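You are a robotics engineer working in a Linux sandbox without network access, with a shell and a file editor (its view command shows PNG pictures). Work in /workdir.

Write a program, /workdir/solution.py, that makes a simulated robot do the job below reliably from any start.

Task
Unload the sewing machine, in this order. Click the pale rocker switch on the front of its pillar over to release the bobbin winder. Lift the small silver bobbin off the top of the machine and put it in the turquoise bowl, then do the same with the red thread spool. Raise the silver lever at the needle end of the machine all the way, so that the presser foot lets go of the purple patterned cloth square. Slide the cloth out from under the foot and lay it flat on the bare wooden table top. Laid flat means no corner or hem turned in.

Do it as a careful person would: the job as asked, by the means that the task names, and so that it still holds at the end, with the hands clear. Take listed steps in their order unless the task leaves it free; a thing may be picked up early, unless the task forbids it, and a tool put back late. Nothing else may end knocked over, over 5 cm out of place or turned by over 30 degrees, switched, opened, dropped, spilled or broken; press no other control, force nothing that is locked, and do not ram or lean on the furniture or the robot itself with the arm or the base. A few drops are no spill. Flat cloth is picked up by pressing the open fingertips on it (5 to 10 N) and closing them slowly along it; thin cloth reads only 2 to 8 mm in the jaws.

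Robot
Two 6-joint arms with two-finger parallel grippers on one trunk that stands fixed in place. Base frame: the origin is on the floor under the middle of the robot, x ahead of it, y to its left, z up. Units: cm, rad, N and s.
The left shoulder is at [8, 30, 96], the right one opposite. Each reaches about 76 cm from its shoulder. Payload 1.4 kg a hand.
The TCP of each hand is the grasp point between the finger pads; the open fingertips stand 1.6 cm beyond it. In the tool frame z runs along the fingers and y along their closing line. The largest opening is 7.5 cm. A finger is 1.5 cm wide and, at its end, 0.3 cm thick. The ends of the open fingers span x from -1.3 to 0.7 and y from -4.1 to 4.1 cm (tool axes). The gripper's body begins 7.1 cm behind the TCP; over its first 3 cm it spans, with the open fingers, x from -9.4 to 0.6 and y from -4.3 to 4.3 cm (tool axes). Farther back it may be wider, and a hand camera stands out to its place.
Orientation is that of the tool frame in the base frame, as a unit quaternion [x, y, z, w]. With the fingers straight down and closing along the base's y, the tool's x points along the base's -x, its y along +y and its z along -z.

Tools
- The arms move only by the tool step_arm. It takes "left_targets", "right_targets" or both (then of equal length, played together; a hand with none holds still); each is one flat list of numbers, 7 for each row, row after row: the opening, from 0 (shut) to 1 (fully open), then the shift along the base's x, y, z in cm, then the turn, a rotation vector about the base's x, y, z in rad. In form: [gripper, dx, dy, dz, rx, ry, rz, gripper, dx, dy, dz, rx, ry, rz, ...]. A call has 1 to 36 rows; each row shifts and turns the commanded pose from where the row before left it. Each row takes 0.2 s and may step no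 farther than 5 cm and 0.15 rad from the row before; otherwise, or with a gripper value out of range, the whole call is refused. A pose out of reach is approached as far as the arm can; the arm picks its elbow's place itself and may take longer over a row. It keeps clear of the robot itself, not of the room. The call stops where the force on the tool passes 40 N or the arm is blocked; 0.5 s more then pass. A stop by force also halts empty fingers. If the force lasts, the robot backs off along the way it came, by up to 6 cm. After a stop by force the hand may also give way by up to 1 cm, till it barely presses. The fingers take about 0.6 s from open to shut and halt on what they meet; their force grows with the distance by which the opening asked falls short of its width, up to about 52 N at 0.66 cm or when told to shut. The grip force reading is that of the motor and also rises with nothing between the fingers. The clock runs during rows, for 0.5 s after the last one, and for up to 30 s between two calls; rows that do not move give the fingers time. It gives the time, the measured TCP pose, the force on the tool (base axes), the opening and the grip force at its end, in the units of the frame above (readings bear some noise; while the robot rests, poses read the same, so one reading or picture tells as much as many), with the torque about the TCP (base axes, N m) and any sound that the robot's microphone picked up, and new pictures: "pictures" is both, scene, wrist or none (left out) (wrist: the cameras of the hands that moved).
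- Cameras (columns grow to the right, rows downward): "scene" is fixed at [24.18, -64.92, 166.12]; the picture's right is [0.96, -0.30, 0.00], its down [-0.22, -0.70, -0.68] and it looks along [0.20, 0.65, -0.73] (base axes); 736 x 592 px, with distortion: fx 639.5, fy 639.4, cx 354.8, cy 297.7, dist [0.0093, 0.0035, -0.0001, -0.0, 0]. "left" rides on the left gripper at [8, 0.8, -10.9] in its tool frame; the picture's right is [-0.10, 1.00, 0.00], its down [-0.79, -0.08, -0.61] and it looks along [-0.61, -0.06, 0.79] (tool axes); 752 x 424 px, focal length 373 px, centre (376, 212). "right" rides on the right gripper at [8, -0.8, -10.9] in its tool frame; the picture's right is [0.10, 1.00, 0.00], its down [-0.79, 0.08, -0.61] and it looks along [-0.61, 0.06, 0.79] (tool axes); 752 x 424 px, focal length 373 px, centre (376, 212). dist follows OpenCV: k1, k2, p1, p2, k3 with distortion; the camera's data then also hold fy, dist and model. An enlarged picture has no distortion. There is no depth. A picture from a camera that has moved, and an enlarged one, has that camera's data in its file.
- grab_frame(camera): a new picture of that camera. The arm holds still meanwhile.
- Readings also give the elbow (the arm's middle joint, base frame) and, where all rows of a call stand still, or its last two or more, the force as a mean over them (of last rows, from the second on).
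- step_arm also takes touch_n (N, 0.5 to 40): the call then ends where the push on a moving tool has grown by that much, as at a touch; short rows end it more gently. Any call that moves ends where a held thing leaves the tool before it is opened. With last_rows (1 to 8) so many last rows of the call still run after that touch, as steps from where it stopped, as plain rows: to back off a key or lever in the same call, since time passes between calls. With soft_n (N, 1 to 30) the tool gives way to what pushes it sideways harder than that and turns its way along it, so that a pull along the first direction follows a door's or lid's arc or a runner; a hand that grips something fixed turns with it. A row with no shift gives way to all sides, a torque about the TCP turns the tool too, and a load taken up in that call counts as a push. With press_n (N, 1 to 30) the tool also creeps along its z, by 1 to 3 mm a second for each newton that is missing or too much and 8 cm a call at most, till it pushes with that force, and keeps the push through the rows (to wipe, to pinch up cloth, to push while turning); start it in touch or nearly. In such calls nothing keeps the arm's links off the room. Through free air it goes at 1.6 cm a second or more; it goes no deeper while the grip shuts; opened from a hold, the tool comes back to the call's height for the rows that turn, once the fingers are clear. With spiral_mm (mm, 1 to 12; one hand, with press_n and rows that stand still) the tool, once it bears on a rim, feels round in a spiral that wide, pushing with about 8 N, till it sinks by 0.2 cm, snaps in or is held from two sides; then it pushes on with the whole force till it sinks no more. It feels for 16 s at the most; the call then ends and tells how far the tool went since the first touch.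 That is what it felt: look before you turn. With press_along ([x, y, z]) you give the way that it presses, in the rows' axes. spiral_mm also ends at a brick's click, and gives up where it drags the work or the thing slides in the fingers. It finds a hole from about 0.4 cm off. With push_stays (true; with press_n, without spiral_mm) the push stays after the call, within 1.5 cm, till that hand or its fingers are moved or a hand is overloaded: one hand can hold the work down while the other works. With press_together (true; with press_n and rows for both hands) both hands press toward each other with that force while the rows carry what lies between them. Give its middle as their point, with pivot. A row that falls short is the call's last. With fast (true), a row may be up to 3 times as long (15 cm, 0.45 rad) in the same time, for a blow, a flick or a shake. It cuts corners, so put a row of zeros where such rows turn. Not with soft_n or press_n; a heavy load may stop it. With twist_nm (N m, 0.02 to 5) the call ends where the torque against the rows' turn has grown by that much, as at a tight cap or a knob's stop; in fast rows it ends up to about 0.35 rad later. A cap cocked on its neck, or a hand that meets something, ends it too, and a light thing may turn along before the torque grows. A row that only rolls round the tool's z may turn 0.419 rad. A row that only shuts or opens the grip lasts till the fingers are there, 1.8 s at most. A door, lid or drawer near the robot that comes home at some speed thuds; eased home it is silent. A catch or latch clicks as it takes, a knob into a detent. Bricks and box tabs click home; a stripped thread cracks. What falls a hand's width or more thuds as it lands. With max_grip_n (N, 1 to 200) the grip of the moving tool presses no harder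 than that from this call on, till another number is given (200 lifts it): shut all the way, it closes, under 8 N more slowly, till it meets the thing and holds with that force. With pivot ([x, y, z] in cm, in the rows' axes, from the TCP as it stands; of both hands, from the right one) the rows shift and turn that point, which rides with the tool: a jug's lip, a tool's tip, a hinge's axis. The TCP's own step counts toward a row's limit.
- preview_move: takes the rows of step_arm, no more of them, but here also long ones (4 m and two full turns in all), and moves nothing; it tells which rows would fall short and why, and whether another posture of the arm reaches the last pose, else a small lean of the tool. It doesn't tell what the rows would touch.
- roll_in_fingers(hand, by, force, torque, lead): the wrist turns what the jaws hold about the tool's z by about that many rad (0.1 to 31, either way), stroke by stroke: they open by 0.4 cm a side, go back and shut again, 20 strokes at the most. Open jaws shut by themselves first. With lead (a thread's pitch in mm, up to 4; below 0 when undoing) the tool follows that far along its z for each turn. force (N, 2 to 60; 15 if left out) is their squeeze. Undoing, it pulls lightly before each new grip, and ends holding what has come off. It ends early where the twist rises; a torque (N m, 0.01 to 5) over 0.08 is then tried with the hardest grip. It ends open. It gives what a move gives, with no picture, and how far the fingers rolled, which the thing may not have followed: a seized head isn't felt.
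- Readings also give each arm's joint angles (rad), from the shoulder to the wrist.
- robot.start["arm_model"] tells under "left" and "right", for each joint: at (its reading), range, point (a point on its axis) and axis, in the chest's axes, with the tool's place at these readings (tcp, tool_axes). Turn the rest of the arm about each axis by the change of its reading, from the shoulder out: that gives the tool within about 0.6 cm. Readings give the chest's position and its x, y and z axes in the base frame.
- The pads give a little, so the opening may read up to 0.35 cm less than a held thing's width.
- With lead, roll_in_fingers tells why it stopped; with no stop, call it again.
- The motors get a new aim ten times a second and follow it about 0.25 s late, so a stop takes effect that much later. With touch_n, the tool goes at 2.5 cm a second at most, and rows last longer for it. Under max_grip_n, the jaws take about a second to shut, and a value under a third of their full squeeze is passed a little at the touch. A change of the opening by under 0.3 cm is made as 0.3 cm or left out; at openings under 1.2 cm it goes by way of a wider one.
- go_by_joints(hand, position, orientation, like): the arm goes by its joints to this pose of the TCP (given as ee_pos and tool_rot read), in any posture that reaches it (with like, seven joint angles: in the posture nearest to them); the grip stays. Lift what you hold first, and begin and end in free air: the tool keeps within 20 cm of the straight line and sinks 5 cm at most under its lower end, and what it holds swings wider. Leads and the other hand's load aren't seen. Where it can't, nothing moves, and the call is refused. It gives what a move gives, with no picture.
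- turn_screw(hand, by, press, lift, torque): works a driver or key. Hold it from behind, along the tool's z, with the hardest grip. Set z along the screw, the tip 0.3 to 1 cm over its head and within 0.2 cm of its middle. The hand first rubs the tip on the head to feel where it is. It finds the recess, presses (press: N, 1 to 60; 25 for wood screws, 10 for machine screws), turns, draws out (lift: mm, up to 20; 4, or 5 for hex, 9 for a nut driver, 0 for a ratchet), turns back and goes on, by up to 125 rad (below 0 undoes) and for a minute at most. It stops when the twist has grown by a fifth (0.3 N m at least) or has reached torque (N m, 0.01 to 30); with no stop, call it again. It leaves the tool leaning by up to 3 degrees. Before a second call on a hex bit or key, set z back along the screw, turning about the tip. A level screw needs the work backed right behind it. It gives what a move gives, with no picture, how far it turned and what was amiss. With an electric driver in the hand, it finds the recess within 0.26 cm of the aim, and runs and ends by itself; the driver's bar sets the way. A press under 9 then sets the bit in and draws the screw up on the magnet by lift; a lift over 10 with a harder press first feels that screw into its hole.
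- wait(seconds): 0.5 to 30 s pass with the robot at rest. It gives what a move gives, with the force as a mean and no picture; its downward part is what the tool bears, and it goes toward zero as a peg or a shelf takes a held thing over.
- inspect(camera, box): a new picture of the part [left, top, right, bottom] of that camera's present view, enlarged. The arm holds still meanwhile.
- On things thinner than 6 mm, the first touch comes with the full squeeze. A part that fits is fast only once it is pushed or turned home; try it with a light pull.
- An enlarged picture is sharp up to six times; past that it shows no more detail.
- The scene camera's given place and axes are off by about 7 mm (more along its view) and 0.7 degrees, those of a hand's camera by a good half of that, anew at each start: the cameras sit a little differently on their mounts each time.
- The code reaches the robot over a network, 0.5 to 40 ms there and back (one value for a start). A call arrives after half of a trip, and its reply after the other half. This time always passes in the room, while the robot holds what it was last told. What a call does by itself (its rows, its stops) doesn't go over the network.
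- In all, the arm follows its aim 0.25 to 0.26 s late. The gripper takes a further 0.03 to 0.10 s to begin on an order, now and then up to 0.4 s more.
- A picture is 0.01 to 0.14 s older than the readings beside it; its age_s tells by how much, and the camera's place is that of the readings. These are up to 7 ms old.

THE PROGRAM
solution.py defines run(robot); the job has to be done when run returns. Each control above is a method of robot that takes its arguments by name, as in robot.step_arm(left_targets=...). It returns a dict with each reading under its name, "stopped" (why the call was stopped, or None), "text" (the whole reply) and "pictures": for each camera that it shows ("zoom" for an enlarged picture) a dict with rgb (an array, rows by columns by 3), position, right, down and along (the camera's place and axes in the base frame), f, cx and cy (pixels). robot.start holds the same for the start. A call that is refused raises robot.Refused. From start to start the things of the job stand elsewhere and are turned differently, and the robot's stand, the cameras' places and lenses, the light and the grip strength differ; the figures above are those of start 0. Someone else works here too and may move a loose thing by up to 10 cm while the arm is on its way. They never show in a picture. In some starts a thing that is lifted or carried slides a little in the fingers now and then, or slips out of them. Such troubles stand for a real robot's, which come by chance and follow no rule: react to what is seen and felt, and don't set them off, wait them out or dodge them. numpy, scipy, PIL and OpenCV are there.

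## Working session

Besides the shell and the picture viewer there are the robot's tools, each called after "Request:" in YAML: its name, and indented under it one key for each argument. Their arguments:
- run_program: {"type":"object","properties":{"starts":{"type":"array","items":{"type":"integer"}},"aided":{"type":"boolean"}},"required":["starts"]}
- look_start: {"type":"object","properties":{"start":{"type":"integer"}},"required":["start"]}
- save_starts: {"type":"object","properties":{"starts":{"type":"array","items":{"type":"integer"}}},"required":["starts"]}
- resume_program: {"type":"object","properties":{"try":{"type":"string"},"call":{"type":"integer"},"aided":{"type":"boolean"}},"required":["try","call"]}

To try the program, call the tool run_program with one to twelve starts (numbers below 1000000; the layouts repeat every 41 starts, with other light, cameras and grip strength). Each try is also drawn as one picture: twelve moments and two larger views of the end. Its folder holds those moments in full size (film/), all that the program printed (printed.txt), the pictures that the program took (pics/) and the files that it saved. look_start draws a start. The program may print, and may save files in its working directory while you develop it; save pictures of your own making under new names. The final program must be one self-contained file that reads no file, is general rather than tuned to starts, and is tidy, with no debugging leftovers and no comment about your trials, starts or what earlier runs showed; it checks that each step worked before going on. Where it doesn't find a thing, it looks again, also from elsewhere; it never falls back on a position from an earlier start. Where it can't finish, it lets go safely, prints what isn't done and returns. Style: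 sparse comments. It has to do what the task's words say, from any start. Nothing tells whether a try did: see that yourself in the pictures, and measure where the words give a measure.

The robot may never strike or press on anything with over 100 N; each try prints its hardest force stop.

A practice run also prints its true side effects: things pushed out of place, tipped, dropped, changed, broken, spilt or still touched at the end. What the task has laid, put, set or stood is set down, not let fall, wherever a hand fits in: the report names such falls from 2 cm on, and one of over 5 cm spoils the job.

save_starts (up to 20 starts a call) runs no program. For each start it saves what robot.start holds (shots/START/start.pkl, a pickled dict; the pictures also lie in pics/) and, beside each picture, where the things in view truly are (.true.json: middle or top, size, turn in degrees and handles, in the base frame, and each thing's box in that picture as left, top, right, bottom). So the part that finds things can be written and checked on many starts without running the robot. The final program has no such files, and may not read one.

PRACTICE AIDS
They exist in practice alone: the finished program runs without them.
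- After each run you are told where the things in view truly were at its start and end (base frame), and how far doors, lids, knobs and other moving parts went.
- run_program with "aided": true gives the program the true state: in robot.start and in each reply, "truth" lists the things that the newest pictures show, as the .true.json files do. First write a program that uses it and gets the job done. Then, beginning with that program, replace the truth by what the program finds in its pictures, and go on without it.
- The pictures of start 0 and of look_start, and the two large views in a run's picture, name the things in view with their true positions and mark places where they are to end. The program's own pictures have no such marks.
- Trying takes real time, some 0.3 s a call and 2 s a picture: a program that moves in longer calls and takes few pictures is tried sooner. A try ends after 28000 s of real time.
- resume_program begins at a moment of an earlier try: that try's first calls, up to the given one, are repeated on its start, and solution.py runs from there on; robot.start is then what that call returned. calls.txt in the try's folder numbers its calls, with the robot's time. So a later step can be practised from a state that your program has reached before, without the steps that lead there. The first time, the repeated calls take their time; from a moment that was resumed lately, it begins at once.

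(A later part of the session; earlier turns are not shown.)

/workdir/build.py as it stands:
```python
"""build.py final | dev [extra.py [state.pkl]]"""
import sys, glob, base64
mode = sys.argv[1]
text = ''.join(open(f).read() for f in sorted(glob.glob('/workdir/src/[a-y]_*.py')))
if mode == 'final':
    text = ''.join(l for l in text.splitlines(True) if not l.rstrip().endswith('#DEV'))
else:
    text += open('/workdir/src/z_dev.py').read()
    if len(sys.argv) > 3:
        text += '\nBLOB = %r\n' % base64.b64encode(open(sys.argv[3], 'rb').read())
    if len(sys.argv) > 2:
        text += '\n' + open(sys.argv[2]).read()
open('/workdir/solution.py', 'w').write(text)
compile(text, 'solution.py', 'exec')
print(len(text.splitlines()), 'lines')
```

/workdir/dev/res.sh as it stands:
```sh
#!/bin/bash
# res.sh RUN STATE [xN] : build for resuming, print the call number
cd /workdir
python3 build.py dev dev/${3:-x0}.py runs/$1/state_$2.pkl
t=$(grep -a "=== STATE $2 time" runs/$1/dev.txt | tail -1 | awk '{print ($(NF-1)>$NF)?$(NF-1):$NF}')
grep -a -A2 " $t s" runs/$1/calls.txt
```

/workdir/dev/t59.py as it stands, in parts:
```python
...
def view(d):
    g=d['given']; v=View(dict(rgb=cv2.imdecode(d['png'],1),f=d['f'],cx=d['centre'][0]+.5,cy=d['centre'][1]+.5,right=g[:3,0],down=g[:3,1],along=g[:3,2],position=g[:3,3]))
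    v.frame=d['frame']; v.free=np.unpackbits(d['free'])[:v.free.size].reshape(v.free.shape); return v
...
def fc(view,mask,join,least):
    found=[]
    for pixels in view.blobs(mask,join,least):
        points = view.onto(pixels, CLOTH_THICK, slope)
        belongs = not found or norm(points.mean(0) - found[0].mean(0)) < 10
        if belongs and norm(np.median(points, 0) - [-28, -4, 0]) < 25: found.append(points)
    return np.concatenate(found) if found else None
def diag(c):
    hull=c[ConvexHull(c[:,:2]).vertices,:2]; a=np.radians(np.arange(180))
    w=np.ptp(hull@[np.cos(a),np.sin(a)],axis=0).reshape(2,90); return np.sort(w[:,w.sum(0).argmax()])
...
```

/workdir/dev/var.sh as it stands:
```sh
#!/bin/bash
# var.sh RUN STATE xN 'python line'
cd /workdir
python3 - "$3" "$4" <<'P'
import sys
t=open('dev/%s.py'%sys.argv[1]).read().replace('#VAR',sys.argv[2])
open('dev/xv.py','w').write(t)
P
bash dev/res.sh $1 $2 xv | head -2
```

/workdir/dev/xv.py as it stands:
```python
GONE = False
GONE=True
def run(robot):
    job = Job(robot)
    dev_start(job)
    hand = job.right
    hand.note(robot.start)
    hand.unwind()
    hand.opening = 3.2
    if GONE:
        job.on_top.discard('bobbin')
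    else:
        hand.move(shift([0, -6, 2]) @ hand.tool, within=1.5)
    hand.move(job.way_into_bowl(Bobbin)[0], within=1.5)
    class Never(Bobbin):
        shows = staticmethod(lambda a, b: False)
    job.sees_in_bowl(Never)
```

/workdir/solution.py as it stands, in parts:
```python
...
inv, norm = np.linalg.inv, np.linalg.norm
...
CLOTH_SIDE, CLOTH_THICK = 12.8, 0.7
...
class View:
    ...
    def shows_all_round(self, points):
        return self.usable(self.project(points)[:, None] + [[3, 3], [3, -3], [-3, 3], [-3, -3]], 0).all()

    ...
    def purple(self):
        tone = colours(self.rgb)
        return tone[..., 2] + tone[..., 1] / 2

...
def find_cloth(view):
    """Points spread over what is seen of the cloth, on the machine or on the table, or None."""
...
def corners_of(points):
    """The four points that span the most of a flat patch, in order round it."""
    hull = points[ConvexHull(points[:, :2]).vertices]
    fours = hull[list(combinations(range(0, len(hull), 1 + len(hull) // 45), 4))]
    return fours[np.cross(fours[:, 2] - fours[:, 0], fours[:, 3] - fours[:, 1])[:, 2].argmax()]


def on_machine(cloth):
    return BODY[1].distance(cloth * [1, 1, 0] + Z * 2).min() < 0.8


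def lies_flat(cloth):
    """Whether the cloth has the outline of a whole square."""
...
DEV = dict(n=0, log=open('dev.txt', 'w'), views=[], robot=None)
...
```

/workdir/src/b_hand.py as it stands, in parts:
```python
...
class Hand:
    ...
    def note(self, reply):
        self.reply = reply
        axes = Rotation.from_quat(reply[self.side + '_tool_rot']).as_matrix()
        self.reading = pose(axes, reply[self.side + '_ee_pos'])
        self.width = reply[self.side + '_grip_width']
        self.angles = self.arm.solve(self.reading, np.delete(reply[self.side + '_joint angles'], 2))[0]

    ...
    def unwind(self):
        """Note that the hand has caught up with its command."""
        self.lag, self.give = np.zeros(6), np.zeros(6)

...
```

View /workdir/view/a.png

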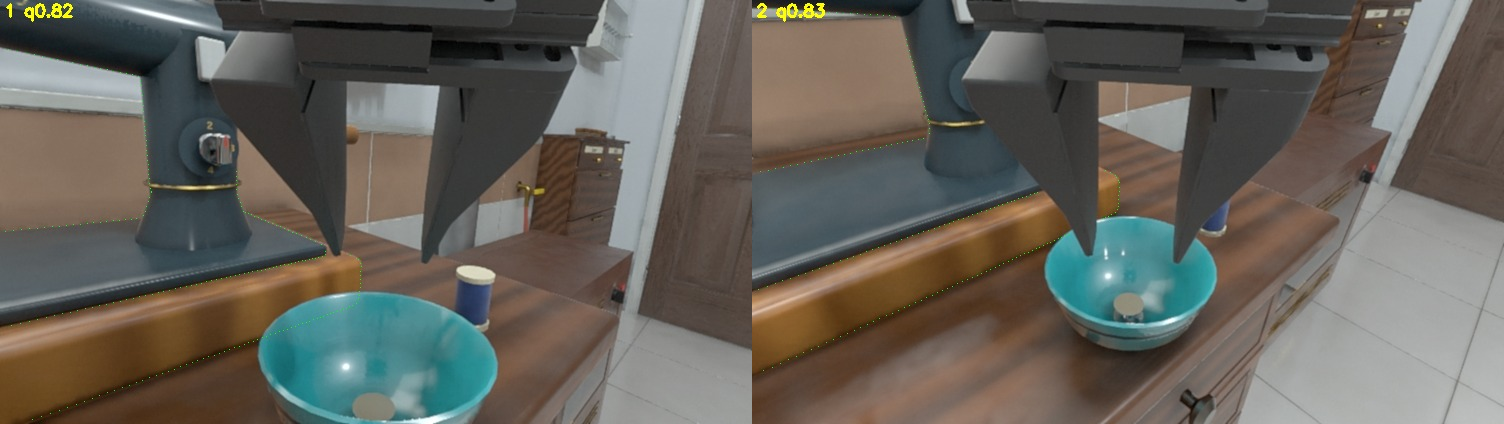

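```bash
cd /workdir && bash dev/var.sh 072_start250001 3 x24 'GONE=False'; bash dev/var.sh 072_start7781 3 x24 'GONE=False'; bash dev/var.sh 072_start555557 3 x24 'GONE=False';  bash dev/var.sh 072_start250001 3 x24 'GONE=False'
```

```text
1533 lines
32 44.4 s step_arm
1533 lines
28 40.3 s step_arm
1533 lines
28 40.8 s step_arm
1533 lines
32 44.4 s step_arm
```

Request:
resume_program:
  try: "072_start250001"
  call: 32
  aided: true

```text
start 250001: the program ran to its end; ended at 51 s after 5 calls; force stops 0; side effects: none; picture: runs/076_start250001/film.png
truly, at the start (base frame, cm): bobbin winder clutch middle [62.8, -15.0, 95.0], turned to 16.0 degrees (shut 0.0, open 16.0); bobbin middle [66.8, -13.1, 101.2], turned -135.0 degrees; turquoise bowl middle [49.9, -24.5, 78.5], turned -140.0 degrees; red thread spool middle [61.5, -7.8, 102.4], turned -135.0 degrees; presser foot lever middle [46.3, 9.1, 90.3], turned to 50.0 degrees (shut 0.0, open 50.0); unsewn pot holder middle [48.2, 3.2, 81.8], its own corners [[38.8, 3.6, 81.9], [47.7, -5.6, 81.8], [57.2, 2.8, 81.8], [48.4, 12.0, 81.8]], 100% lying open; mending table top [33.2, 21.9, 76.0], turned -45.0 degrees; iron heat dial middle [37.8, 35.7, 83.9], turned to 0.0 degrees (shut 0.0, open 270.0); iron middle [36.8, 36.8, 83.6], turned -45.0 degrees; blue thread spool middle [63.6, -35.4, 78.2], turned -135.0 degrees; stitch length knob middle [62.4, -15.4, 89.0], turned to 0.0 degrees (shut 0.0, open 180.0); presser foot middle [49.2, 5.4, 83.7], slid to 1.2 (shut 0.0, open 1.2); iron cord middle [25.3, 59.9, 80.9]; thread tension knob middle [45.7, 2.6, 94.5], turned to 0.0 degrees (shut 0.0, open 240.0); sewing machine middle [58.0, -4.2, 88.7], turned -45.0 degrees; sewing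 machine flywheel middle [70.4, -16.6, 96.5], turned to -0.0 degrees (shut 0.0, open 360.0)
truly, at the end (base frame, cm): bobbin middle [66.8, -13.1, 101.2], turned -135.0 degrees; turquoise bowl middle [58.5, -28.7, 78.5], turned -137.0 degrees; red thread spool middle [61.5, -7.8, 102.4], turned -135.0 degrees; presser foot lever middle [46.3, 9.1, 90.3], turned to 50.0 degrees (shut 0.0, open 50.0); unsewn pot holder middle [48.2, 3.2, 81.8], its own corners [[38.8, 3.6, 81.9], [47.7, -5.6, 81.8], [57.2, 2.8, 81.8], [48.4, 12.0, 81.8]], 100% lying open; mending table top [33.2, 21.9, 76.0], turned -45.0 degrees; blue thread spool middle [63.6, -35.4, 78.2], turned -135.0 degrees; sewing machine flywheel middle [70.4, -16.6, 96.5], turned to -0.0 degrees (shut 0.0, open 360.0); iron heat dial middle [37.8, 35.7, 83.9], turned to 0.0 degrees (shut 0.0, open 270.0); sewing machine middle [58.0, -4.2, 88.7], turned -45.0 degrees; sewing machine crank middle [74.9, -21.2, 91.2], turned to -0.0 degrees (shut 0.0, open 360.0); iron middle [36.8, 36.8, 83.6], turned -45.0 degrees; thread drawer middle [62.5, -23.8, 62.8], slid to 0.0 (shut 0.0, open 32.8); thread tension knob middle [45.7, 2.6, 94.5], turned to 0.0 degrees (shut 0.0, open 240.0); presser foot middle [49.2, 5.4, 83.7], slid to 1.2 (shut 0.0, open 1.2); iron plug middle [27.4, 67.0, 99.0], turned -45.0 degrees
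truly, parts that move: bobbin winder clutch turns from 0 (shut) to 16 (open) degrees: 16 at the start, -0 to 16 on the way, 0 at the end; presser foot lever turns from 0 (shut) to 50 (open) degrees: 50 at the start, 50 to 50 on the way, 50 at the end; iron heat dial turns from 0 (shut) to 270 (open) degrees: 0 at the start, 0 to 0 on the way, 0 at the end; stitch length knob turns from 0 (shut) to 180 (open) degrees: 0 at the start, 0 to 0 on the way, 0 at the end; presser foot slides from 0 (shut) to 12 (open) mm: 12 at the start, 12 to 12 on the way, 12 at the end; thread tension knob turns from 0 (shut) to 240 (open) degrees: 0 at the start, 0 to 0 on the way, 0 at the end; sewing machine flywheel turns from 0 (shut) to 360 (open) degrees: -0 at the start, -0 to -0 on the way, -0 at the end; thread drawer slides from 0 (shut) to 328 (open) mm: 0 at the start, 0 to 0 on the way, 0 at the end
```

```bash
cd /workdir && R=$(ls runs | tail -1); cut -c1-200 runs/$R/dev.txt | grep -av "err \["; bash dev/var.sh 072_start555557 3 x24 'GONE=False'
```

```text
t45.9 r 5 d [-4.55 -4.25  2.16] 0  -> [  9.6  -16.38  22.69] pitch -1 w 3.19 g 0.0 F [ 1.09  2.99 -2.1 ] 
  chose 0.47 [-36.8  70. ]
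t49.5 r 15 d [ -7.08  -2.36 -10.69] 74  -> [  6.87 -22.65  11.26] pitch 70 w 3.19 g 0.0 F [-2.63 -4.   -0.5 ] 
  look v1 q 0.90 moved [ 0.04 -0.16  0.01] joints [ 0.1  0.1 -0.  -2.8  0.4 -0.4] at [  7.05 -22.75  11.26]
  bowl after [ 14.31 -18.2    0.  ]
  CONTENTS (np.float64(0.19615589558808771), np.float64(0.0))
  turquoise 0.9535813293791503
  chose 0.31 [-40.6  80. ]
t51.1 r 4 d [ 3.14 -2.37  2.58] 11  -> [ 10.84 -22.11  13.89] pitch 80 w 3.19 g 0.1 F [-3.35 -2.88 -0.7 ] 
  look v2 q 0.95 moved [-0.09  0.12 -0.01] joints [ 0.1  0.   0.  -2.9  0.4 -0.4] at [ 10.77 -21.95  13.87]
  bowl after [ 17.76 -17.     0.  ]
  CONTENTS (np.float64(0.1750039273393128), np.float64(0.0))
  turquoise 0.9623434100967669
1533 lines
28 40.8 s step_arm
```

Request:
resume_program:
  try: "072_start555557"
  call: 28
  aided: true

```text
start 555557: the program ran to its end; ended at 48 s after 5 calls; force stops 0; side effects: none; picture: runs/077_start555557/film.png
truly, at the start (base frame, cm): bobbin winder clutch middle [69.9, -15.0, 95.0], turned to 16.0 degrees (shut 0.0, open 16.0); bobbin middle [73.9, -13.1, 101.2], turned -135.0 degrees; turquoise bowl middle [59.3, -26.2, 78.5], turned -69.0 degrees; red thread spool middle [68.6, -7.8, 102.4], turned -135.0 degrees; presser foot lever middle [53.4, 9.1, 90.3], turned to 50.0 degrees (shut 0.0, open 50.0); unsewn pot holder middle [55.2, 3.2, 81.8], its own corners [[45.9, 3.6, 81.9], [54.7, -5.6, 81.8], [64.3, 2.8, 81.8], [55.5, 12.0, 81.8]], 100% lying open; mending table top [40.3, 21.9, 76.0], turned -45.0 degrees; iron heat dial middle [44.9, 35.7, 83.9], turned to 0.0 degrees (shut 0.0, open 270.0); iron middle [43.8, 36.8, 83.6], turned -45.0 degrees; presser foot middle [56.3, 5.4, 83.7], slid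 to 1.2 (shut 0.0, open 1.2); thread tension knob middle [52.8, 2.6, 94.5], turned to 0.0 degrees (shut 0.0, open 240.0); iron cord middle [32.4, 59.9, 80.9]; blue thread spool middle [70.7, -35.4, 78.2], turned -135.0 degrees; stitch length knob middle [69.4, -15.4, 89.0], turned to 0.0 degrees (shut 0.0, open 180.0); sewing machine middle [65.1, -4.2, 88.7], turned -45.0 degrees; thread drawer middle [69.6, -23.8, 62.8], slid to 0.0 (shut 0.0, open 32.8)
truly, at the end (base frame, cm): bobbin middle [73.9, -13.1, 101.2], turned -135.0 degrees; turquoise bowl middle [59.3, -26.2, 78.5], turned -69.0 degrees; red thread spool middle [68.6, -7.8, 102.4], turned -135.0 degrees; presser foot lever middle [53.4, 9.1, 90.3], turned to 50.0 degrees (shut 0.0, open 50.0); unsewn pot holder middle [55.2, 3.2, 81.8], its own corners [[45.9, 3.6, 81.9], [54.8, -5.6, 81.8], [64.3, 2.8, 81.8], [55.5, 12.0, 81.8]], 100% lying open; mending table top [40.3, 21.9, 76.0], turned -45.0 degrees; blue thread spool middle [70.7, -35.4, 78.2], turned -135.0 degrees; sewing machine middle [65.1, -4.2, 88.7], turned -45.0 degrees; sewing machine flywheel middle [77.4, -16.6, 96.5], turned to 0.0 degrees (shut 0.0, open 360.0); iron heat dial middle [44.9, 35.7, 83.9], turned to 0.0 degrees (shut 0.0, open 270.0); sewing machine crank middle [82.0, -21.2, 91.2], turned to 0.0 degrees (shut 0.0, open 360.0); thread tension knob middle [52.8, 2.6, 94.5], turned to 0.0 degrees (shut 0.0, open 240.0); thread drawer middle [69.6, -23.8, 62.8], slid to 0.0 (shut 0.0, open 32.8); iron middle [43.8, 36.8, 83.6], turned -45.0 degrees; presser foot middle [56.3, 5.4, 83.7], slid to 1.2 (shut 0.0, open 1.2); iron plug middle [34.5, 67.0, 99.0], turned -45.0 degrees
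truly, parts that move: bobbin winder clutch turns from 0 (shut) to 16 (open) degrees: 16 at the start, -0 to 16 on the way, 0 at the end; presser foot lever turns from 0 (shut) to 50 (open) degrees: 50 at the start, 50 to 50 on the way, 50 at the end; iron heat dial turns from 0 (shut) to 270 (open) degrees: 0 at the start, 0 to 0 on the way, 0 at the end; presser foot slides from 0 (shut) to 12 (open) mm: 12 at the start, 12 to 12 on the way, 12 at the end; thread tension knob turns from 0 (shut) to 240 (open) degrees: 0 at the start, 0 to 0 on the way, 0 at the end; stitch length knob turns from 0 (shut) to 180 (open) degrees: 0 at the start, 0 to 0 on the way, 0 at the end; thread drawer slides from 0 (shut) to 328 (open) mm: 0 at the start, 0 to 0 on the way, 0 at the end; sewing machine flywheel turns from 0 (shut) to 360 (open) degrees: -0 at the start, -0 to -0 on the way, 0 at the end
```

```bash
cd /workdir && R=$(ls runs | tail -1); cut -c1-200 runs/$R/dev.txt | grep -av "err \["; python3 - <<'E'
import cv2,glob,numpy as np
rs=sorted(glob.glob('/workdir/runs/*'))[-2:]
cv2.imwrite('/workdir/view/a.png',np.concatenate([np.concatenate([cv2.imread(r+'/v%03d.jpg'%n) for n in (1,2)],1) for r in rs]))
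E
```

```text
t42.4 r 5 d [-4.4  -4.41  2.68] 1  -> [  9.49 -16.34  22.73] pitch -1 w 3.2 g 0.0 F [ 2.79  3.58 -0.5 ] 
  chose 0.23 [-41.6  70. ]
t46.1 r 16 d [ -3.84  -3.99 -12.24] 75  -> [  9.54 -22.14  11.67] pitch 70 w 3.2 g 0.0 F [-3.87 -5.91 -0.9 ] 
  look v1 q 0.96 moved [ 0.11 -0.26 -0.03] joints [ 0.3 -0.1 -0.1  0.3  1.1  0.2] at [  9.69 -22.39  11.7 ]
  bowl after [ 11.51 -19.68   0.  ]
  CONTENTS (np.float64(0.3667263033172852), np.float64(0.0))
  turquoise 0.9591503267973857
  chose 0.22 [-41.5  80. ]
t47.8 r 4 d [-2.63 -0.14  2.22] 11  -> [  7.97 -24.44  13.97] pitch 80 w 3.2 g 0.0 F [-3.21 -3.58 -1.8 ] 
  look v2 q 1.00 moved [-0.03  0.01  0.  ] joints [ 0.3 -0.1 -0.2  0.3  1.1  0.2] at [  7.93 -24.4   13.98]
  bowl after [ 11.52 -19.68   0.  ]
  CONTENTS (np.float64(0.3285675820683372), np.float64(0.0))
  turquoise 0.9693333333333334
```

View /workdir/view/a.png

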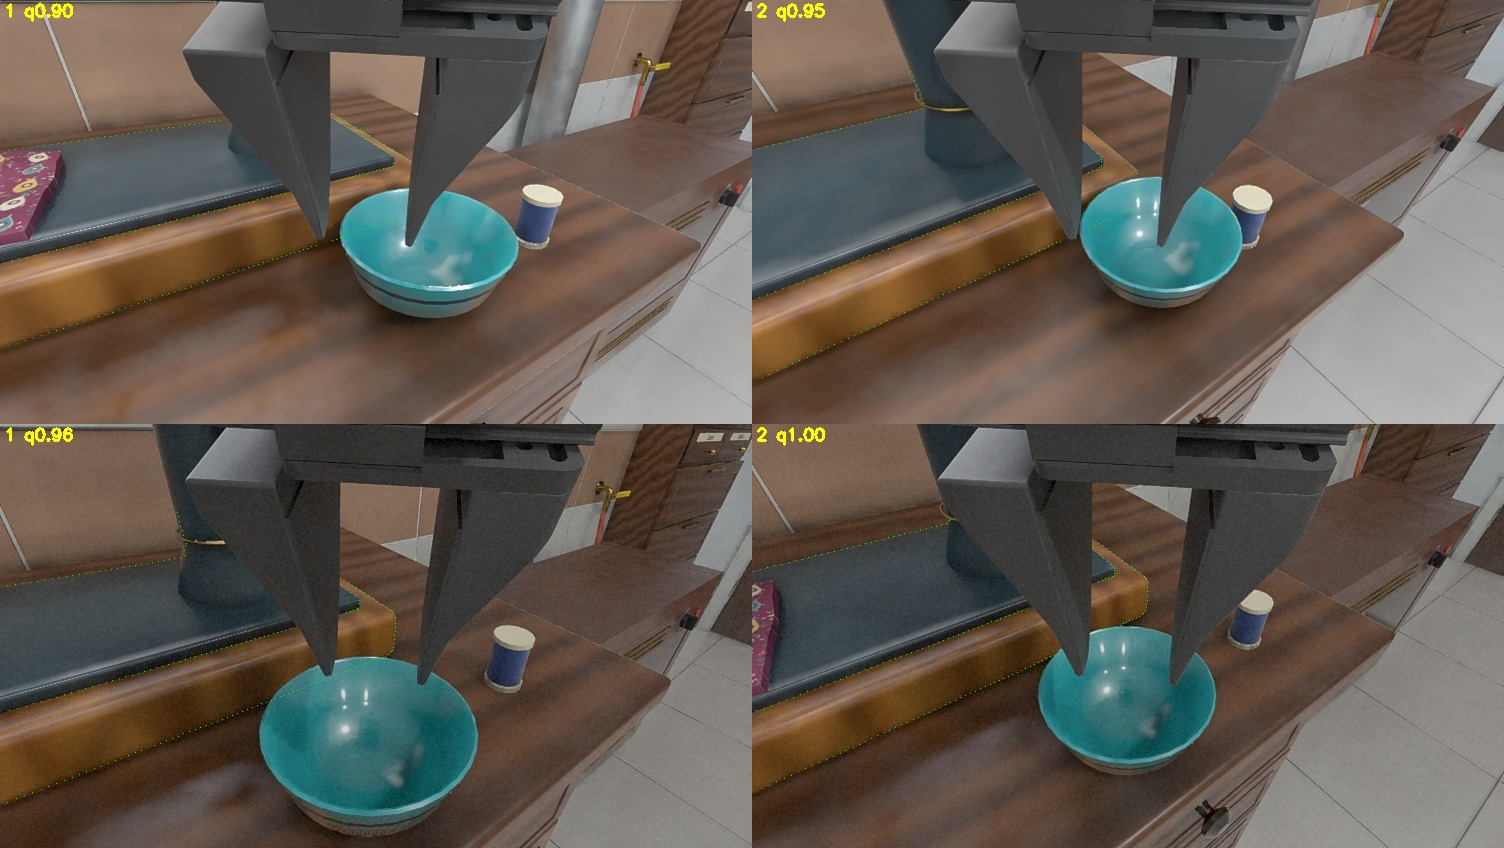

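```bash
cd /workdir && tail -7 runs/076_start250001/calls.txt; cat dev/x0.py; cat > dev/x25.py <<'E'
whole_run, plain_start = run, dev_start
def dev_start(job):
    step = plain_start(job)
    job.right.note(job.robot.start)
    job.right.unwind()
    return step
E
bash dev/res.sh 072_start250001 3 x25
```

```text
31 43.0 s step_arm
32 44.4 s step_arm
33 45.9 s step_arm
34 49.5 s step_arm
35 49.5 s grab_frame
36 51.1 s step_arm
37 51.2 s grab_frame

1522 lines
32 44.4 s step_arm
33 46.3 s step_arm
34 46.4 s grab_frame
```

Request:
resume_program:
  try: "076_start250001"
  call: 34

```text
start 250001: the program ran to its end; ended at 198 s after 110 calls; force stops 0; side effects: none; picture: runs/078_start250001/film.png
truly, at the start (base frame, cm): bobbin winder clutch middle [62.8, -15.0, 95.0], turned to 16.0 degrees (shut 0.0, open 16.0); bobbin middle [66.8, -13.1, 101.2], turned -135.0 degrees; turquoise bowl middle [49.9, -24.5, 78.5], turned -140.0 degrees; red thread spool middle [61.5, -7.8, 102.4], turned -135.0 degrees; presser foot lever middle [46.3, 9.1, 90.3], turned to 50.0 degrees (shut 0.0, open 50.0); unsewn pot holder middle [48.2, 3.2, 81.8], its own corners [[38.8, 3.6, 81.9], [47.7, -5.6, 81.8], [57.2, 2.8, 81.8], [48.4, 12.0, 81.8]], 100% lying open; mending table top [33.2, 21.9, 76.0], turned -45.0 degrees; iron heat dial middle [37.8, 35.7, 83.9], turned to 0.0 degrees (shut 0.0, open 270.0); iron middle [36.8, 36.8, 83.6], turned -45.0 degrees; blue thread spool middle [63.6, -35.4, 78.2], turned -135.0 degrees; stitch length knob middle [62.4, -15.4, 89.0], turned to 0.0 degrees (shut 0.0, open 180.0); presser foot middle [49.2, 5.4, 83.7], slid to 1.2 (shut 0.0, open 1.2); iron cord middle [25.3, 59.9, 80.9]; thread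 tension knob middle [45.7, 2.6, 94.5], turned to 0.0 degrees (shut 0.0, open 240.0); sewing machine middle [58.0, -4.2, 88.7], turned -45.0 degrees; sewing machine flywheel middle [70.4, -16.6, 96.5], turned to -0.0 degrees (shut 0.0, open 360.0)
truly, at the end (base frame, cm): bobbin winder clutch middle [62.8, -15.0, 95.1], turned to 0.0 degrees (shut 0.0, open 16.0); bobbin middle [60.6, -28.7, 77.4], turned -87.0 degrees; turquoise bowl middle [58.7, -28.8, 78.5], turned -141.0 degrees; red thread spool middle [58.3, -28.9, 78.8], turned -134.0 degrees; presser foot lever middle [45.8, 9.7, 92.0], turned to 0.0 degrees (shut 0.0, open 50.0); unsewn pot holder middle [30.3, 14.9, 76.4], its own corners [[22.5, 19.2, 76.6], [26.0, 7.1, 76.3], [38.1, 10.7, 76.3], [34.3, 22.6, 76.3]], 100% lying open; mending table top [33.2, 21.9, 76.0], turned -45.0 degrees; iron heat dial middle [37.8, 35.7, 83.9], turned to 0.0 degrees (shut 0.0, open 270.0); iron middle [36.8, 36.8, 83.6], turned -45.0 degrees; iron plug middle [27.4, 67.0, 99.0], turned -45.0 degrees; iron cord middle [25.3, 59.9, 80.9]; thread tension knob middle [45.7, 2.6, 94.5], turned to 0.0 degrees (shut 0.0, open 240.0); presser foot middle [49.2, 5.4, 84.9], slid to 0.0 (shut 0.0, open 1.2)
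truly, parts that move: bobbin winder clutch turns from 0 (shut) to 16 (open) degrees: 16 at the start, 0 to 16 on the way, 0 at the end; presser foot lever turns from 0 (shut) to 50 (open) degrees: 50 at the start, -0 to 50 on the way, 0 at the end; iron heat dial turns from 0 (shut) to 270 (open) degrees: 0 at the start, 0 to 0 on the way, 0 at the end; stitch length knob turns from 0 (shut) to 180 (open) degrees: 0 at the start, 0 to 0 on the way, 0 at the end; presser foot slides from 0 (shut) to 12 (open) mm: 12 at the start, 0 to 12 on the way, 0 at the end; thread tension knob turns from 0 (shut) to 240 (open) degrees: 0 at the start, 0 to 0 on the way, 0 at the end; sewing machine flywheel turns from 0 (shut) to 360 (open) degrees: -0 at the start, -0 to -0 on the way, -0 at the end; sewing machine crank turns from 0 (shut) to 360 (open) degrees: -0 at the start, -0 to -0 on the way, -0 at the end
```

```bash
cd /workdir && R=$(ls runs | tail -1); cat runs/$R/printed.txt; cut -c1-170 runs/$R/dev.txt | grep -av "err \[" | sed -n '/STATE gripped /,/STATE 4/p'; grep -a "FLAT\|RETRY\|BLOCK\|SLIP" runs/$R/dev.txt
```

```text
=== STATE gripped time 66.9 0
t68.7 r 6 d [0.43 0.11 2.65] 4  -> [12.43 -0.37 26.32] pitch 6 w 1.99 g 23.3 F [-0.56 -0.43 -0.9 ] 
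t70.4 r 6 d [0.26 0.08 2.69] 4 {'press_n': 4.0, 'press_along': [0.0, 0.0, 1.0]} -> [12.66  0.18 32.06] pitch -1 w 1.99 g 23.3 F [ 2.91  4.14 -1.9 ] 
t72.2 r 6 d [-10.75  -5.65  -1.84] 11  -> [  9.51 -11.1   31.7 ] pitch 8 w 1.99 g 23.0 F [2.15 2.79 0.  ] 
  chose 0.48 [-36.8  70. ]
t75.5 r 14 d [-10.34  -6.38 -18.86] 63  -> [  6.75 -22.68  12.04] pitch 69 w 1.99 g 23.9 F [-2.29 -2.93 -0.7 ] 
  look v6 q 0.92 moved [-0.07 -0.05  0.14] joints [ 0.1  0.2  0.1 -3.   0.3 -0.6] at [  6.67 -22.65  12.23]
  bowl [ 17.9  -16.93  -0.  ]
t76.9 r 3 d [0.15 0.08 1.76] 1  -> [  6.66 -22.71  12.97] pitch 69 w 1.99 g 23.2 F [ 0.92  0.08 -1.9 ] 
RETRY
  chose 0.20 [-42.7  70. ]
t78.6 r 6 d [ 8.75 -4.13 -2.84] 7  -> [ 15.84 -19.22  11.46] pitch 70 w 1.99 g 24.3 F [-4.89 -4.03 -1.2 ] 
  look v7 q 0.97 moved [-0.12  0.02 -0.04] joints [ 0.1  0.2  0.1 -3.   0.3 -0.6] at [ 15.74 -19.17  11.4 ]
  bowl [ 17.71 -17.02   0.  ]
  turquoise 0.9501651282919807
t80.5 r 6 d [ 2.7   0.29 -3.9 ] 1  -> [ 17.55 -17.21   7.6 ] pitch 70 w 1.99 g 23.4 F [-4.45 -5.58 -0.5 ] 
  look v8 q 0.99 moved [-0.   -0.04 -0.09] joints [ 0.1  0.3  0.  -3.   0.3 -0.6] at [ 17.57 -17.24   7.51]
  bowl [ 17.7  -16.98   0.  ]
  turquoise 0.9479558976038426
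t82.4 r 6 d [ 1.73  0.19 -5.25] 1  -> [ 18.86 -15.73   2.56] pitch 70 w 1.99 g 23.6 F [-4.8  -5.51  0.6 ] 
  look v9 q 0.84 moved [ 0.03 -0.02 -0.05] joints [ 0.1  0.3  0.  -3.   0.3 -0.6] at [ 18.91 -15.74   2.51]
  bowl None
  turquoise 0.8853455498315478
t83.9 r 3 d [0. 0. 0.] 0  -> [ 18.85 -15.65   2.57] pitch 69 w 3.19 g 0.0 F [-5.02 -5.16  1.7 ] 
t85.6 r 6 d [-4.42 -0.4  10.02] 1  -> [ 16.09 -18.83  11.07] pitch 69 w 3.19 g 0.1 F [4.53 4.8  0.3 ] 
  look v11 q 0.96 moved [-0.07  0.04  0.06] joints [ 0.1  0.3 -0.  -3.   0.3 -0.6] at [ 16.03 -18.78  11.15]
  bowl after [ 17.9  -16.92   0.  ]
  CONTENTS (np.float64(0.8213211787065164), np.float64(0.0))
  turquoise 0.949764961762436
=== STATE 4 time 85.6 0
RETRY
RETRY
  FLAT 12.199052249463902 0.9245082442062855 1.1037355935973456
```

```bash
cd /workdir/dev && cat > t60.py <<'E'
from t59 import *
rows=[]
for d in data:
    if d['on']: continue
    v=view(d); c=find_cloth(v); old=fc(v,v.purple()>0.35,9,200)
    def m(c):
        k=corners_of(c)[:,:2]; A=ConvexHull(k).volume
        return A/CLOTH_SIDE**2,norm(k-np.roll(k,1,0),axis=1).min(),ConvexHull(c[:,:2]).volume/A,diag(c)[0]
    rows.append((d['name'],np.array(m(c)),lies_flat(c),lies_flat(old),v.shows_all_round(c),on_machine(c)))
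rows.sort(key=lambda r:r[1][0])
for r in rows:
    if 0.78<r[1][0]<0.9 or r[2]!=r[3] or r[5]: print(*r)
ok=np.array([r[1] for r in rows if r[2]]); print(len(ok),np.percentile(ok,[0,5,50,100],axis=0))
E
python3 t60.py; cd .. && python3 build.py final && md5sum solution.py && cp solution.py dev/final_d.py && grep -c "DEV\|dlog\|dev_" solution.py; awk 'length>120' solution.py | wc -l; python3 -c "import ast;ast.parse(open('solution.py').read())"
```

```text
032:7 v66 [ 0.78  9.02  1.17 15.55] False False False False
057:832 p234 [ 0.79  9.31  1.12 14.94] False False True False
057:832 p177 [ 0.79 10.01  1.16 14.95] False False True False
071:555557 p189 [ 0.8   9.66  1.18 15.99] False False True False
032:5 v71 [ 0.81  9.64  1.16 14.95] False False True False
032:10 v48 [ 0.85  9.72  1.12 15.43] False False True False
032:5 v53 [ 0.86 10.45  1.15 15.85] True True True False
071:250001 p154 [ 0.86 11.09  1.12 15.7 ] True True True False
032:2 v80 [ 0.86 11.27  1.14 16.28] True True True False
032:2 v69 [ 0.86 11.33  1.14 16.2 ] True True True False
032:3 v64 [ 0.86 10.1   1.2  16.76] False False False False
057:832 p155 [ 0.87 11.04  1.13 16.18] True True False False
032:5 v80 [ 0.87 10.73  1.14 15.96] True True True False
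032:3 v85 [ 0.88 10.82  1.15 16.36] True True False False
057:832 p254 [ 0.88 11.77  1.09 16.69] True True False False
030:30 v52 [ 0.88 10.55  1.13 16.23] True True True False
031:40 v47 [ 0.89 11.57  1.11 16.43] True True True False
057:837 p160 [ 0.89 11.25  1.13 16.91] True True False False
058:131 v4 [ 0.89 10.61  1.14 16.91] True True False False
063:129 v17 [ 0.89 11.53  1.14 16.59] True True True False
066:1238 v42 [ 0.89 10.97  1.16 17.03] True True True False
057:835 p159 [ 0.9  11.39  1.11 16.15] True True True False
032:7 v84 [ 0.9  11.75  1.11 16.45] True True True False
032:7 v75 [ 0.9  11.95  1.12 16.44] True True False False
057:851 p145 [ 0.9  11.63  1.11 16.47] True True True False
071:555557 p165 [ 0.92 11.89  1.12 17.2 ] True False True False
115 [[ 0.86 10.45  1.09 15.7 ]
 [ 0.87 11.02  1.09 16.22]
 [ 0.92 11.97  1.11 17.02]
 [ 0.96 12.41  1.16 17.38]]
1347 lines
793f792c360373fc6e5894e22c5d6aab  solution.py
0
0
```

```bash
cd /workdir && python3 - <<'E'
import random,glob
used={int(d.split('start')[1].split('_')[0]) for d in glob.glob('runs/*start*')}
random.seed(20261229); lay=list(range(41)); random.shuffle(lay); out=[]
for l in lay[:36]:
    while True:
        s=41*random.randrange(60,24000)+l
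        if s not in used: break
    out.append(s)
for i in (0,12,24): print(out[i:i+12],[s%41 for s in out[i:i+12]])
E
```

```text
[467034, 789560, 674024, 897177, 743621, 870932, 801714, 402236, 200150, 507231, 543586, 293279] [3, 23, 25, 15, 4, 10, 0, 26, 29, 20, 8, 6]
[357965, 131114, 869593, 343391, 186659, 923050, 292257, 798529, 163708, 5909, 224339, 680189] [35, 37, 24, 16, 27, 17, 9, 13, 36, 5, 28, 40]
[710282, 612162, 716945, 190529, 888983, 461571, 474388, 179987, 753611, 78548, 403851, 179423] [39, 32, 19, 2, 21, 34, 18, 38, 31, 33, 1, 7]
```

Request:
run_program:
  starts: [467034,789560,674024,897177,743621,870932,801714,402236,200150,507231,543586,293279]

```text
start 467034: the program ran to its end; ended at 190 s after 129 calls; force stops 0; side effects: none; picture: runs/079_start467034/film.png
truly, at the start (base frame, cm): bobbin winder clutch middle [69.9, -15.0, 95.0], turned to 16.0 degrees (shut 0.0, open 16.0); bobbin middle [73.9, -13.1, 101.2], turned -135.0 degrees; turquoise bowl middle [58.3, -23.9, 78.5], turned -123.0 degrees; red thread spool middle [68.6, -7.8, 102.4], turned -135.0 degrees; presser foot lever middle [53.4, 9.1, 90.3], turned to 50.0 degrees (shut 0.0, open 50.0); unsewn pot holder middle [55.2, 3.2, 81.8], its own corners [[45.9, 3.6, 81.9], [54.7, -5.6, 81.8], [64.3, 2.8, 81.8], [55.5, 12.0, 81.8]], 100% lying open; mending table top [40.3, 21.9, 76.0], turned -45.0 degrees; iron heat dial middle [44.9, 35.7, 83.9], turned to 0.0 degrees (shut 0.0, open 270.0); iron middle [43.8, 36.8, 83.6], turned -45.0 degrees; presser foot middle [56.3, 5.4, 83.7], slid to 1.2 (shut 0.0, open 1.2); iron cord middle [32.4, 59.9, 80.9]; blue thread spool middle [70.7, -35.4, 78.2], turned -135.0 degrees; stitch length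 knob middle [69.4, -15.4, 89.0], turned to 0.0 degrees (shut 0.0, open 180.0); sewing machine middle [65.1, -4.2, 88.7], turned -45.0 degrees; iron plug middle [34.5, 67.0, 99.0], turned -45.0 degrees; thread drawer middle [69.6, -23.8, 62.8], slid to 0.0 (shut 0.0, open 32.8)
truly, at the end (base frame, cm): bobbin winder clutch middle [69.9, -15.0, 95.1], turned to 0.0 degrees (shut 0.0, open 16.0); bobbin middle [60.3, -23.6, 77.4], turned -83.0 degrees; turquoise bowl middle [58.4, -23.8, 78.5], turned -121.0 degrees; red thread spool middle [58.2, -24.2, 78.9], turned -130.0 degrees; presser foot lever middle [52.8, 9.7, 92.0], turned to 0.0 degrees (shut 0.0, open 50.0); unsewn pot holder middle [37.7, 14.7, 76.4], its own corners [[29.8, 18.9, 76.4], [33.6, 6.9, 76.3], [45.6, 10.6, 76.3], [41.6, 22.5, 76.3]], 100% lying open; mending table top [40.3, 21.9, 76.0], turned -45.0 degrees; iron heat dial middle [44.9, 35.7, 83.9], turned to 0.0 degrees (shut 0.0, open 270.0); iron middle [43.8, 36.8, 83.6], turned -45.0 degrees; iron plug middle [34.5, 67.0, 99.0], turned -45.0 degrees; iron cord middle [32.4, 59.9, 80.9]; table ironing board middle [1.4, 48.1, 76.7], turned -45.0 degrees; thread tension knob middle [52.8, 2.6, 94.5], turned to 0.0 degrees (shut 0.0, open 240.0)
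truly, parts that move: bobbin winder clutch turns from 0 (shut) to 16 (open) degrees: 16 at the start, 0 to 16 on the way, 0 at the end; presser foot lever turns from 0 (shut) to 50 (open) degrees: 50 at the start, -0 to 50 on the way, 0 at the end; iron heat dial turns from 0 (shut) to 270 (open) degrees: 0 at the start, 0 to 0 on the way, 0 at the end; presser foot slides from 0 (shut) to 12 (open) mm: 12 at the start, 0 to 12 on the way, 0 at the end; stitch length knob turns from 0 (shut) to 180 (open) degrees: 0 at the start, 0 to 0 on the way, 0 at the end; thread drawer slides from 0 (shut) to 328 (open) mm: 0 at the start, 0 to 0 on the way, 0 at the end; thread tension knob turns from 0 (shut) to 240 (open) degrees: 0 at the start, 0 to 0 on the way, 0 at the end; sewing machine flywheel turns from 0 (shut) to 360 (open) degrees: -0 at the start, -0 to -0 on the way, -0 at the end

start 789560: the program ran to its end; ended at 202 s after 134 calls; force stops 0; side effects: none; picture: runs/079_start789560/film.png
truly, at the start (base frame, cm): bobbin winder clutch middle [58.8, -30.0, 95.0], turned to 16.0 degrees (shut 0.0, open 16.0); bobbin middle [63.0, -31.5, 101.2], turned -180.0 degrees; turquoise bowl middle [44.0, -27.6, 78.5], turned -78.0 degrees; red thread spool middle [63.0, -24.0, 102.4], turned -180.0 degrees; presser foot lever middle [64.2, -1.3, 90.3], turned to 50.0 degrees (shut 0.0, open 50.0); unsewn pot holder middle [61.4, -6.8, 81.8], its own corners [[55.0, 0.1, 81.9], [54.7, -12.7, 81.8], [67.4, -13.5, 81.8], [67.7, -0.7, 81.8]], 100% lying open; mending table top [64.0, 17.0, 76.0], turned -90.0 degrees; stitch length knob middle [58.2, -30.0, 89.0], turned to 0.0 degrees (shut 0.0, open 180.0); blue thread spool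 middle [45.0, -45.0, 78.2], turned -180.0 degrees; sewing machine flywheel middle [63.0, -36.5, 96.5], turned to -0.0 degrees (shut 0.0, open 360.0); sewing machine middle [63.0, -19.0, 88.7], turned -90.0 degrees; thread drawer middle [52.4, -36.0, 62.8], slid to 0.0 (shut 0.0, open 32.8); thread tension knob middle [59.2, -5.5, 94.5], turned to 0.0 degrees (shut 0.0, open 240.0); presser foot middle [63.6, -6.0, 83.7], slid to 1.2 (shut 0.0, open 1.2); creased tea towel middle [55.0, 62.7, 77.5], its own corners [[42.0, 80.8, 77.5], [42.0, 47.2, 77.5], [66.2, 45.5, 77.5], [66.3, 79.1, 77.5]], 100% lying open; table ironing board middle [55.0, 63.0, 76.7], turned -90.0 degrees
truly, at the end (base frame, cm): bobbin winder clutch middle [58.8, -30.0, 95.1], turned to 0.0 degrees (shut 0.0, open 16.0); bobbin middle [45.8, -27.3, 77.4], turned -82.0 degrees; turquoise bowl middle [44.2, -27.5, 78.5], turned -77.0 degrees; red thread spool middle [43.0, -27.5, 79.0], turned -147.0 degrees; presser foot lever middle [64.2, -0.5, 92.0], turned to 0.0 degrees (shut 0.0, open 50.0); unsewn pot holder middle [57.2, 13.6, 76.4], its own corners [[54.9, 21.9, 76.8], [48.7, 11.4, 76.3], [59.3, 4.9, 76.3], [65.6, 15.9, 76.3]], 100% lying open; mending table top [64.0, 17.0, 76.0], turned -90.0 degrees; blue thread spool middle [45.0, -45.0, 78.2], turned -180.0 degrees; sewing machine crank middle [63.0, -43.0, 91.2], turned to 0.0 degrees (shut 0.0, open 360.0); sewing machine flywheel middle [63.0, -36.5, 96.5], turned to 0.0 degrees (shut 0.0, open 360.0); stitch length knob middle [58.2, -30.0, 89.0], turned to 0.0 degrees (shut 0.0, open 180.0)
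truly, parts that move: bobbin winder clutch turns from 0 (shut) to 16 (open) degrees: 16 at the start, -0 to 16 on the way, 0 at the end; presser foot lever turns from 0 (shut) to 50 (open) degrees: 50 at the start, -0 to 50 on the way, 0 at the end; stitch length knob turns from 0 (shut) to 180 (open) degrees: 0 at the start, 0 to 0 on the way, 0 at the end; sewing machine flywheel turns from 0 (shut) to 360 (open) degrees: -0 at the start, -0 to -0 on the way, 0 at the end; thread drawer slides from 0 (shut) to 328 (open) mm: 0 at the start, 0 to 0 on the way, 0 at the end; thread tension knob turns from 0 (shut) to 240 (open) degrees: 0 at the start, 0 to 0 on the way, 0 at the end; presser foot slides from 0 (shut) to 12 (open) mm: 12 at the start, 0 to 12 on the way, 0 at the end; button drawer slides from 0 (shut) to 328 (open) mm: 0 at the start, 0 to 0 on the way, 0 at the end

start 674024: the program ran to its end; ended at 188 s after 124 calls; force stops 0; side effects: none; picture: runs/079_start674024/film.png
truly, at the start (base frame, cm): bobbin winder clutch middle [69.9, -15.0, 95.0], turned to 16.0 degrees (shut 0.0, open 16.0); bobbin middle [73.9, -13.1, 101.2], turned -135.0 degrees; turquoise bowl middle [52.3, -19.4, 78.5], turned -78.0 degrees; red thread spool middle [68.6, -7.8, 102.4], turned -135.0 degrees; presser foot lever middle [53.4, 9.1, 90.3], turned to 50.0 degrees (shut 0.0, open 50.0); unsewn pot holder middle [55.2, 3.2, 81.8], its own corners [[45.9, 3.6, 81.9], [54.7, -5.6, 81.8], [64.3, 2.8, 81.8], [55.5, 12.0, 81.8]], 100% lying open; mending table top [40.3, 21.9, 76.0], turned -45.0 degrees; iron heat dial middle [44.9, 35.7, 83.9], turned to 0.0 degrees (shut 0.0, open 270.0); iron middle [43.8, 36.8, 83.6],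 turned -45.0 degrees; presser foot middle [56.3, 5.4, 83.7], slid to 1.2 (shut 0.0, open 1.2); thread tension knob middle [52.8, 2.6, 94.5], turned to 0.0 degrees (shut 0.0, open 240.0); iron cord middle [32.4, 59.9, 80.9]; blue thread spool middle [70.7, -35.4, 78.2], turned -135.0 degrees; sewing machine middle [65.1, -4.2, 88.7], turned -45.0 degrees; thread drawer middle [69.6, -23.8, 62.8], slid to 0.0 (shut 0.0, open 32.8); sewing machine flywheel middle [77.4, -16.6, 96.5], turned to -0.0 degrees (shut 0.0, open 360.0)
truly, at the end (base frame, cm): bobbin winder clutch middle [69.9, -15.0, 95.1], turned to 0.0 degrees (shut 0.0, open 16.0); bobbin middle [54.4, -18.7, 77.4], turned -70.0 degrees; turquoise bowl middle [52.5, -19.2, 78.5], turned -76.0 degrees; red thread spool middle [52.1, -19.7, 78.8], turned -118.0 degrees; presser foot lever middle [52.8, 9.7, 92.0], turned to 0.0 degrees (shut 0.0, open 50.0); unsewn pot holder middle [37.5, 15.0, 76.4], its own corners [[29.7, 19.2, 76.6], [33.2, 7.3, 76.3], [45.2, 10.7, 76.3], [41.7, 22.7, 76.3]], 100% lying open; mending table top [40.3, 21.9, 76.0], turned -45.0 degrees; iron heat dial middle [44.9, 35.7, 83.9], turned to 0.0 degrees (shut 0.0, open 270.0); iron middle [43.8, 36.8, 83.6], turned -45.0 degrees; iron cord middle [32.4, 59.9, 80.9]; creased tea towel middle [1.6, 47.9, 77.5], its own corners [[-20.4, 51.4, 77.5], [3.3, 27.7, 77.5], [21.7, 43.7, 77.5], [-2.0, 67.4, 77.5]], 100% lying open; table ironing board middle [1.4, 48.1, 76.7], turned -45.0 degrees; thread tension knob middle [52.8, 2.6, 94.5], turned to 0.0 degrees (shut 0.0, open 240.0)
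truly, parts that move: bobbin winder clutch turns from 0 (shut) to 16 (open) degrees: 16 at the start, -0 to 16 on the way, 0 at the end; presser foot lever turns from 0 (shut) to 50 (open) degrees: 50 at the start, -0 to 50 on the way, 0 at the end; iron heat dial turns from 0 (shut) to 270 (open) degrees: 0 at the start, 0 to 0 on the way, 0 at the end; presser foot slides from 0 (shut) to 12 (open) mm: 12 at the start, -0 to 12 on the way, 0 at the end; thread tension knob turns from 0 (shut) to 240 (open) degrees: 0 at the start, 0 to 0 on the way, 0 at the end; thread drawer slides from 0 (shut) to 328 (open) mm: 0 at the start, 0 to 0 on the way, 0 at the end; sewing machine flywheel turns from 0 (shut) to 360 (open) degrees: -0 at the start, -0 to -0 on the way, 0 at the end; sewing machine crank turns from 0 (shut) to 360 (open) degrees: -0 at the start, -0 to -0 on the way, 0 at the end

start 897177: the program ran to its end; ended at 194 s after 127 calls; force stops 0; side effects: none; picture: runs/079_start897177/film.png
truly, at the start (base frame, cm): bobbin winder clutch middle [76.9, -22.1, 95.0], turned to 16.0 degrees (shut 0.0, open 16.0); bobbin middle [81.0, -20.2, 101.2], turned -135.0 degrees; turquoise bowl middle [62.6, -29.6, 78.5], turned 156.0 degrees; red thread spool middle [75.7, -14.8, 102.4], turned -135.0 degrees; unsewn pot holder middle [62.3, -3.8, 81.8], its own corners [[52.9, -3.5, 81.9], [61.8, -12.7, 81.8], [71.4, -4.3, 81.8], [62.5, 5.0, 81.8]], 100% lying open; mending table top [47.4, 14.8, 76.0], turned -45.0 degrees; iron heat dial middle [52.0, 28.6, 83.9], turned to 0.0 degrees (shut 0.0, open 270.0); iron middle [50.9, 29.7, 83.6], turned -45.0 degrees; iron cord middle [39.4, 52.8, 80.9]; iron plug middle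 [41.6, 60.0, 99.0], turned -45.0 degrees; thread tension knob middle [59.9, -4.5, 94.5], turned to 0.0 degrees (shut 0.0, open 240.0); creased tea towel middle [8.7, 40.8, 77.5], its own corners [[-13.3, 44.4, 77.5], [10.4, 20.7, 77.5], [28.8, 36.6, 77.5], [5.0, 60.4, 77.5]], 100% lying open; table ironing board middle [8.5, 41.0, 76.7], turned -45.0 degrees; presser foot middle [63.4, -1.7, 83.7], slid to 1.2 (shut 0.0, open 1.2); stitch length knob middle [76.5, -22.5, 89.0], turned to 0.0 degrees (shut 0.0, open 180.0); sewing machine middle [72.1, -11.3, 88.7], turned -45.0 degrees
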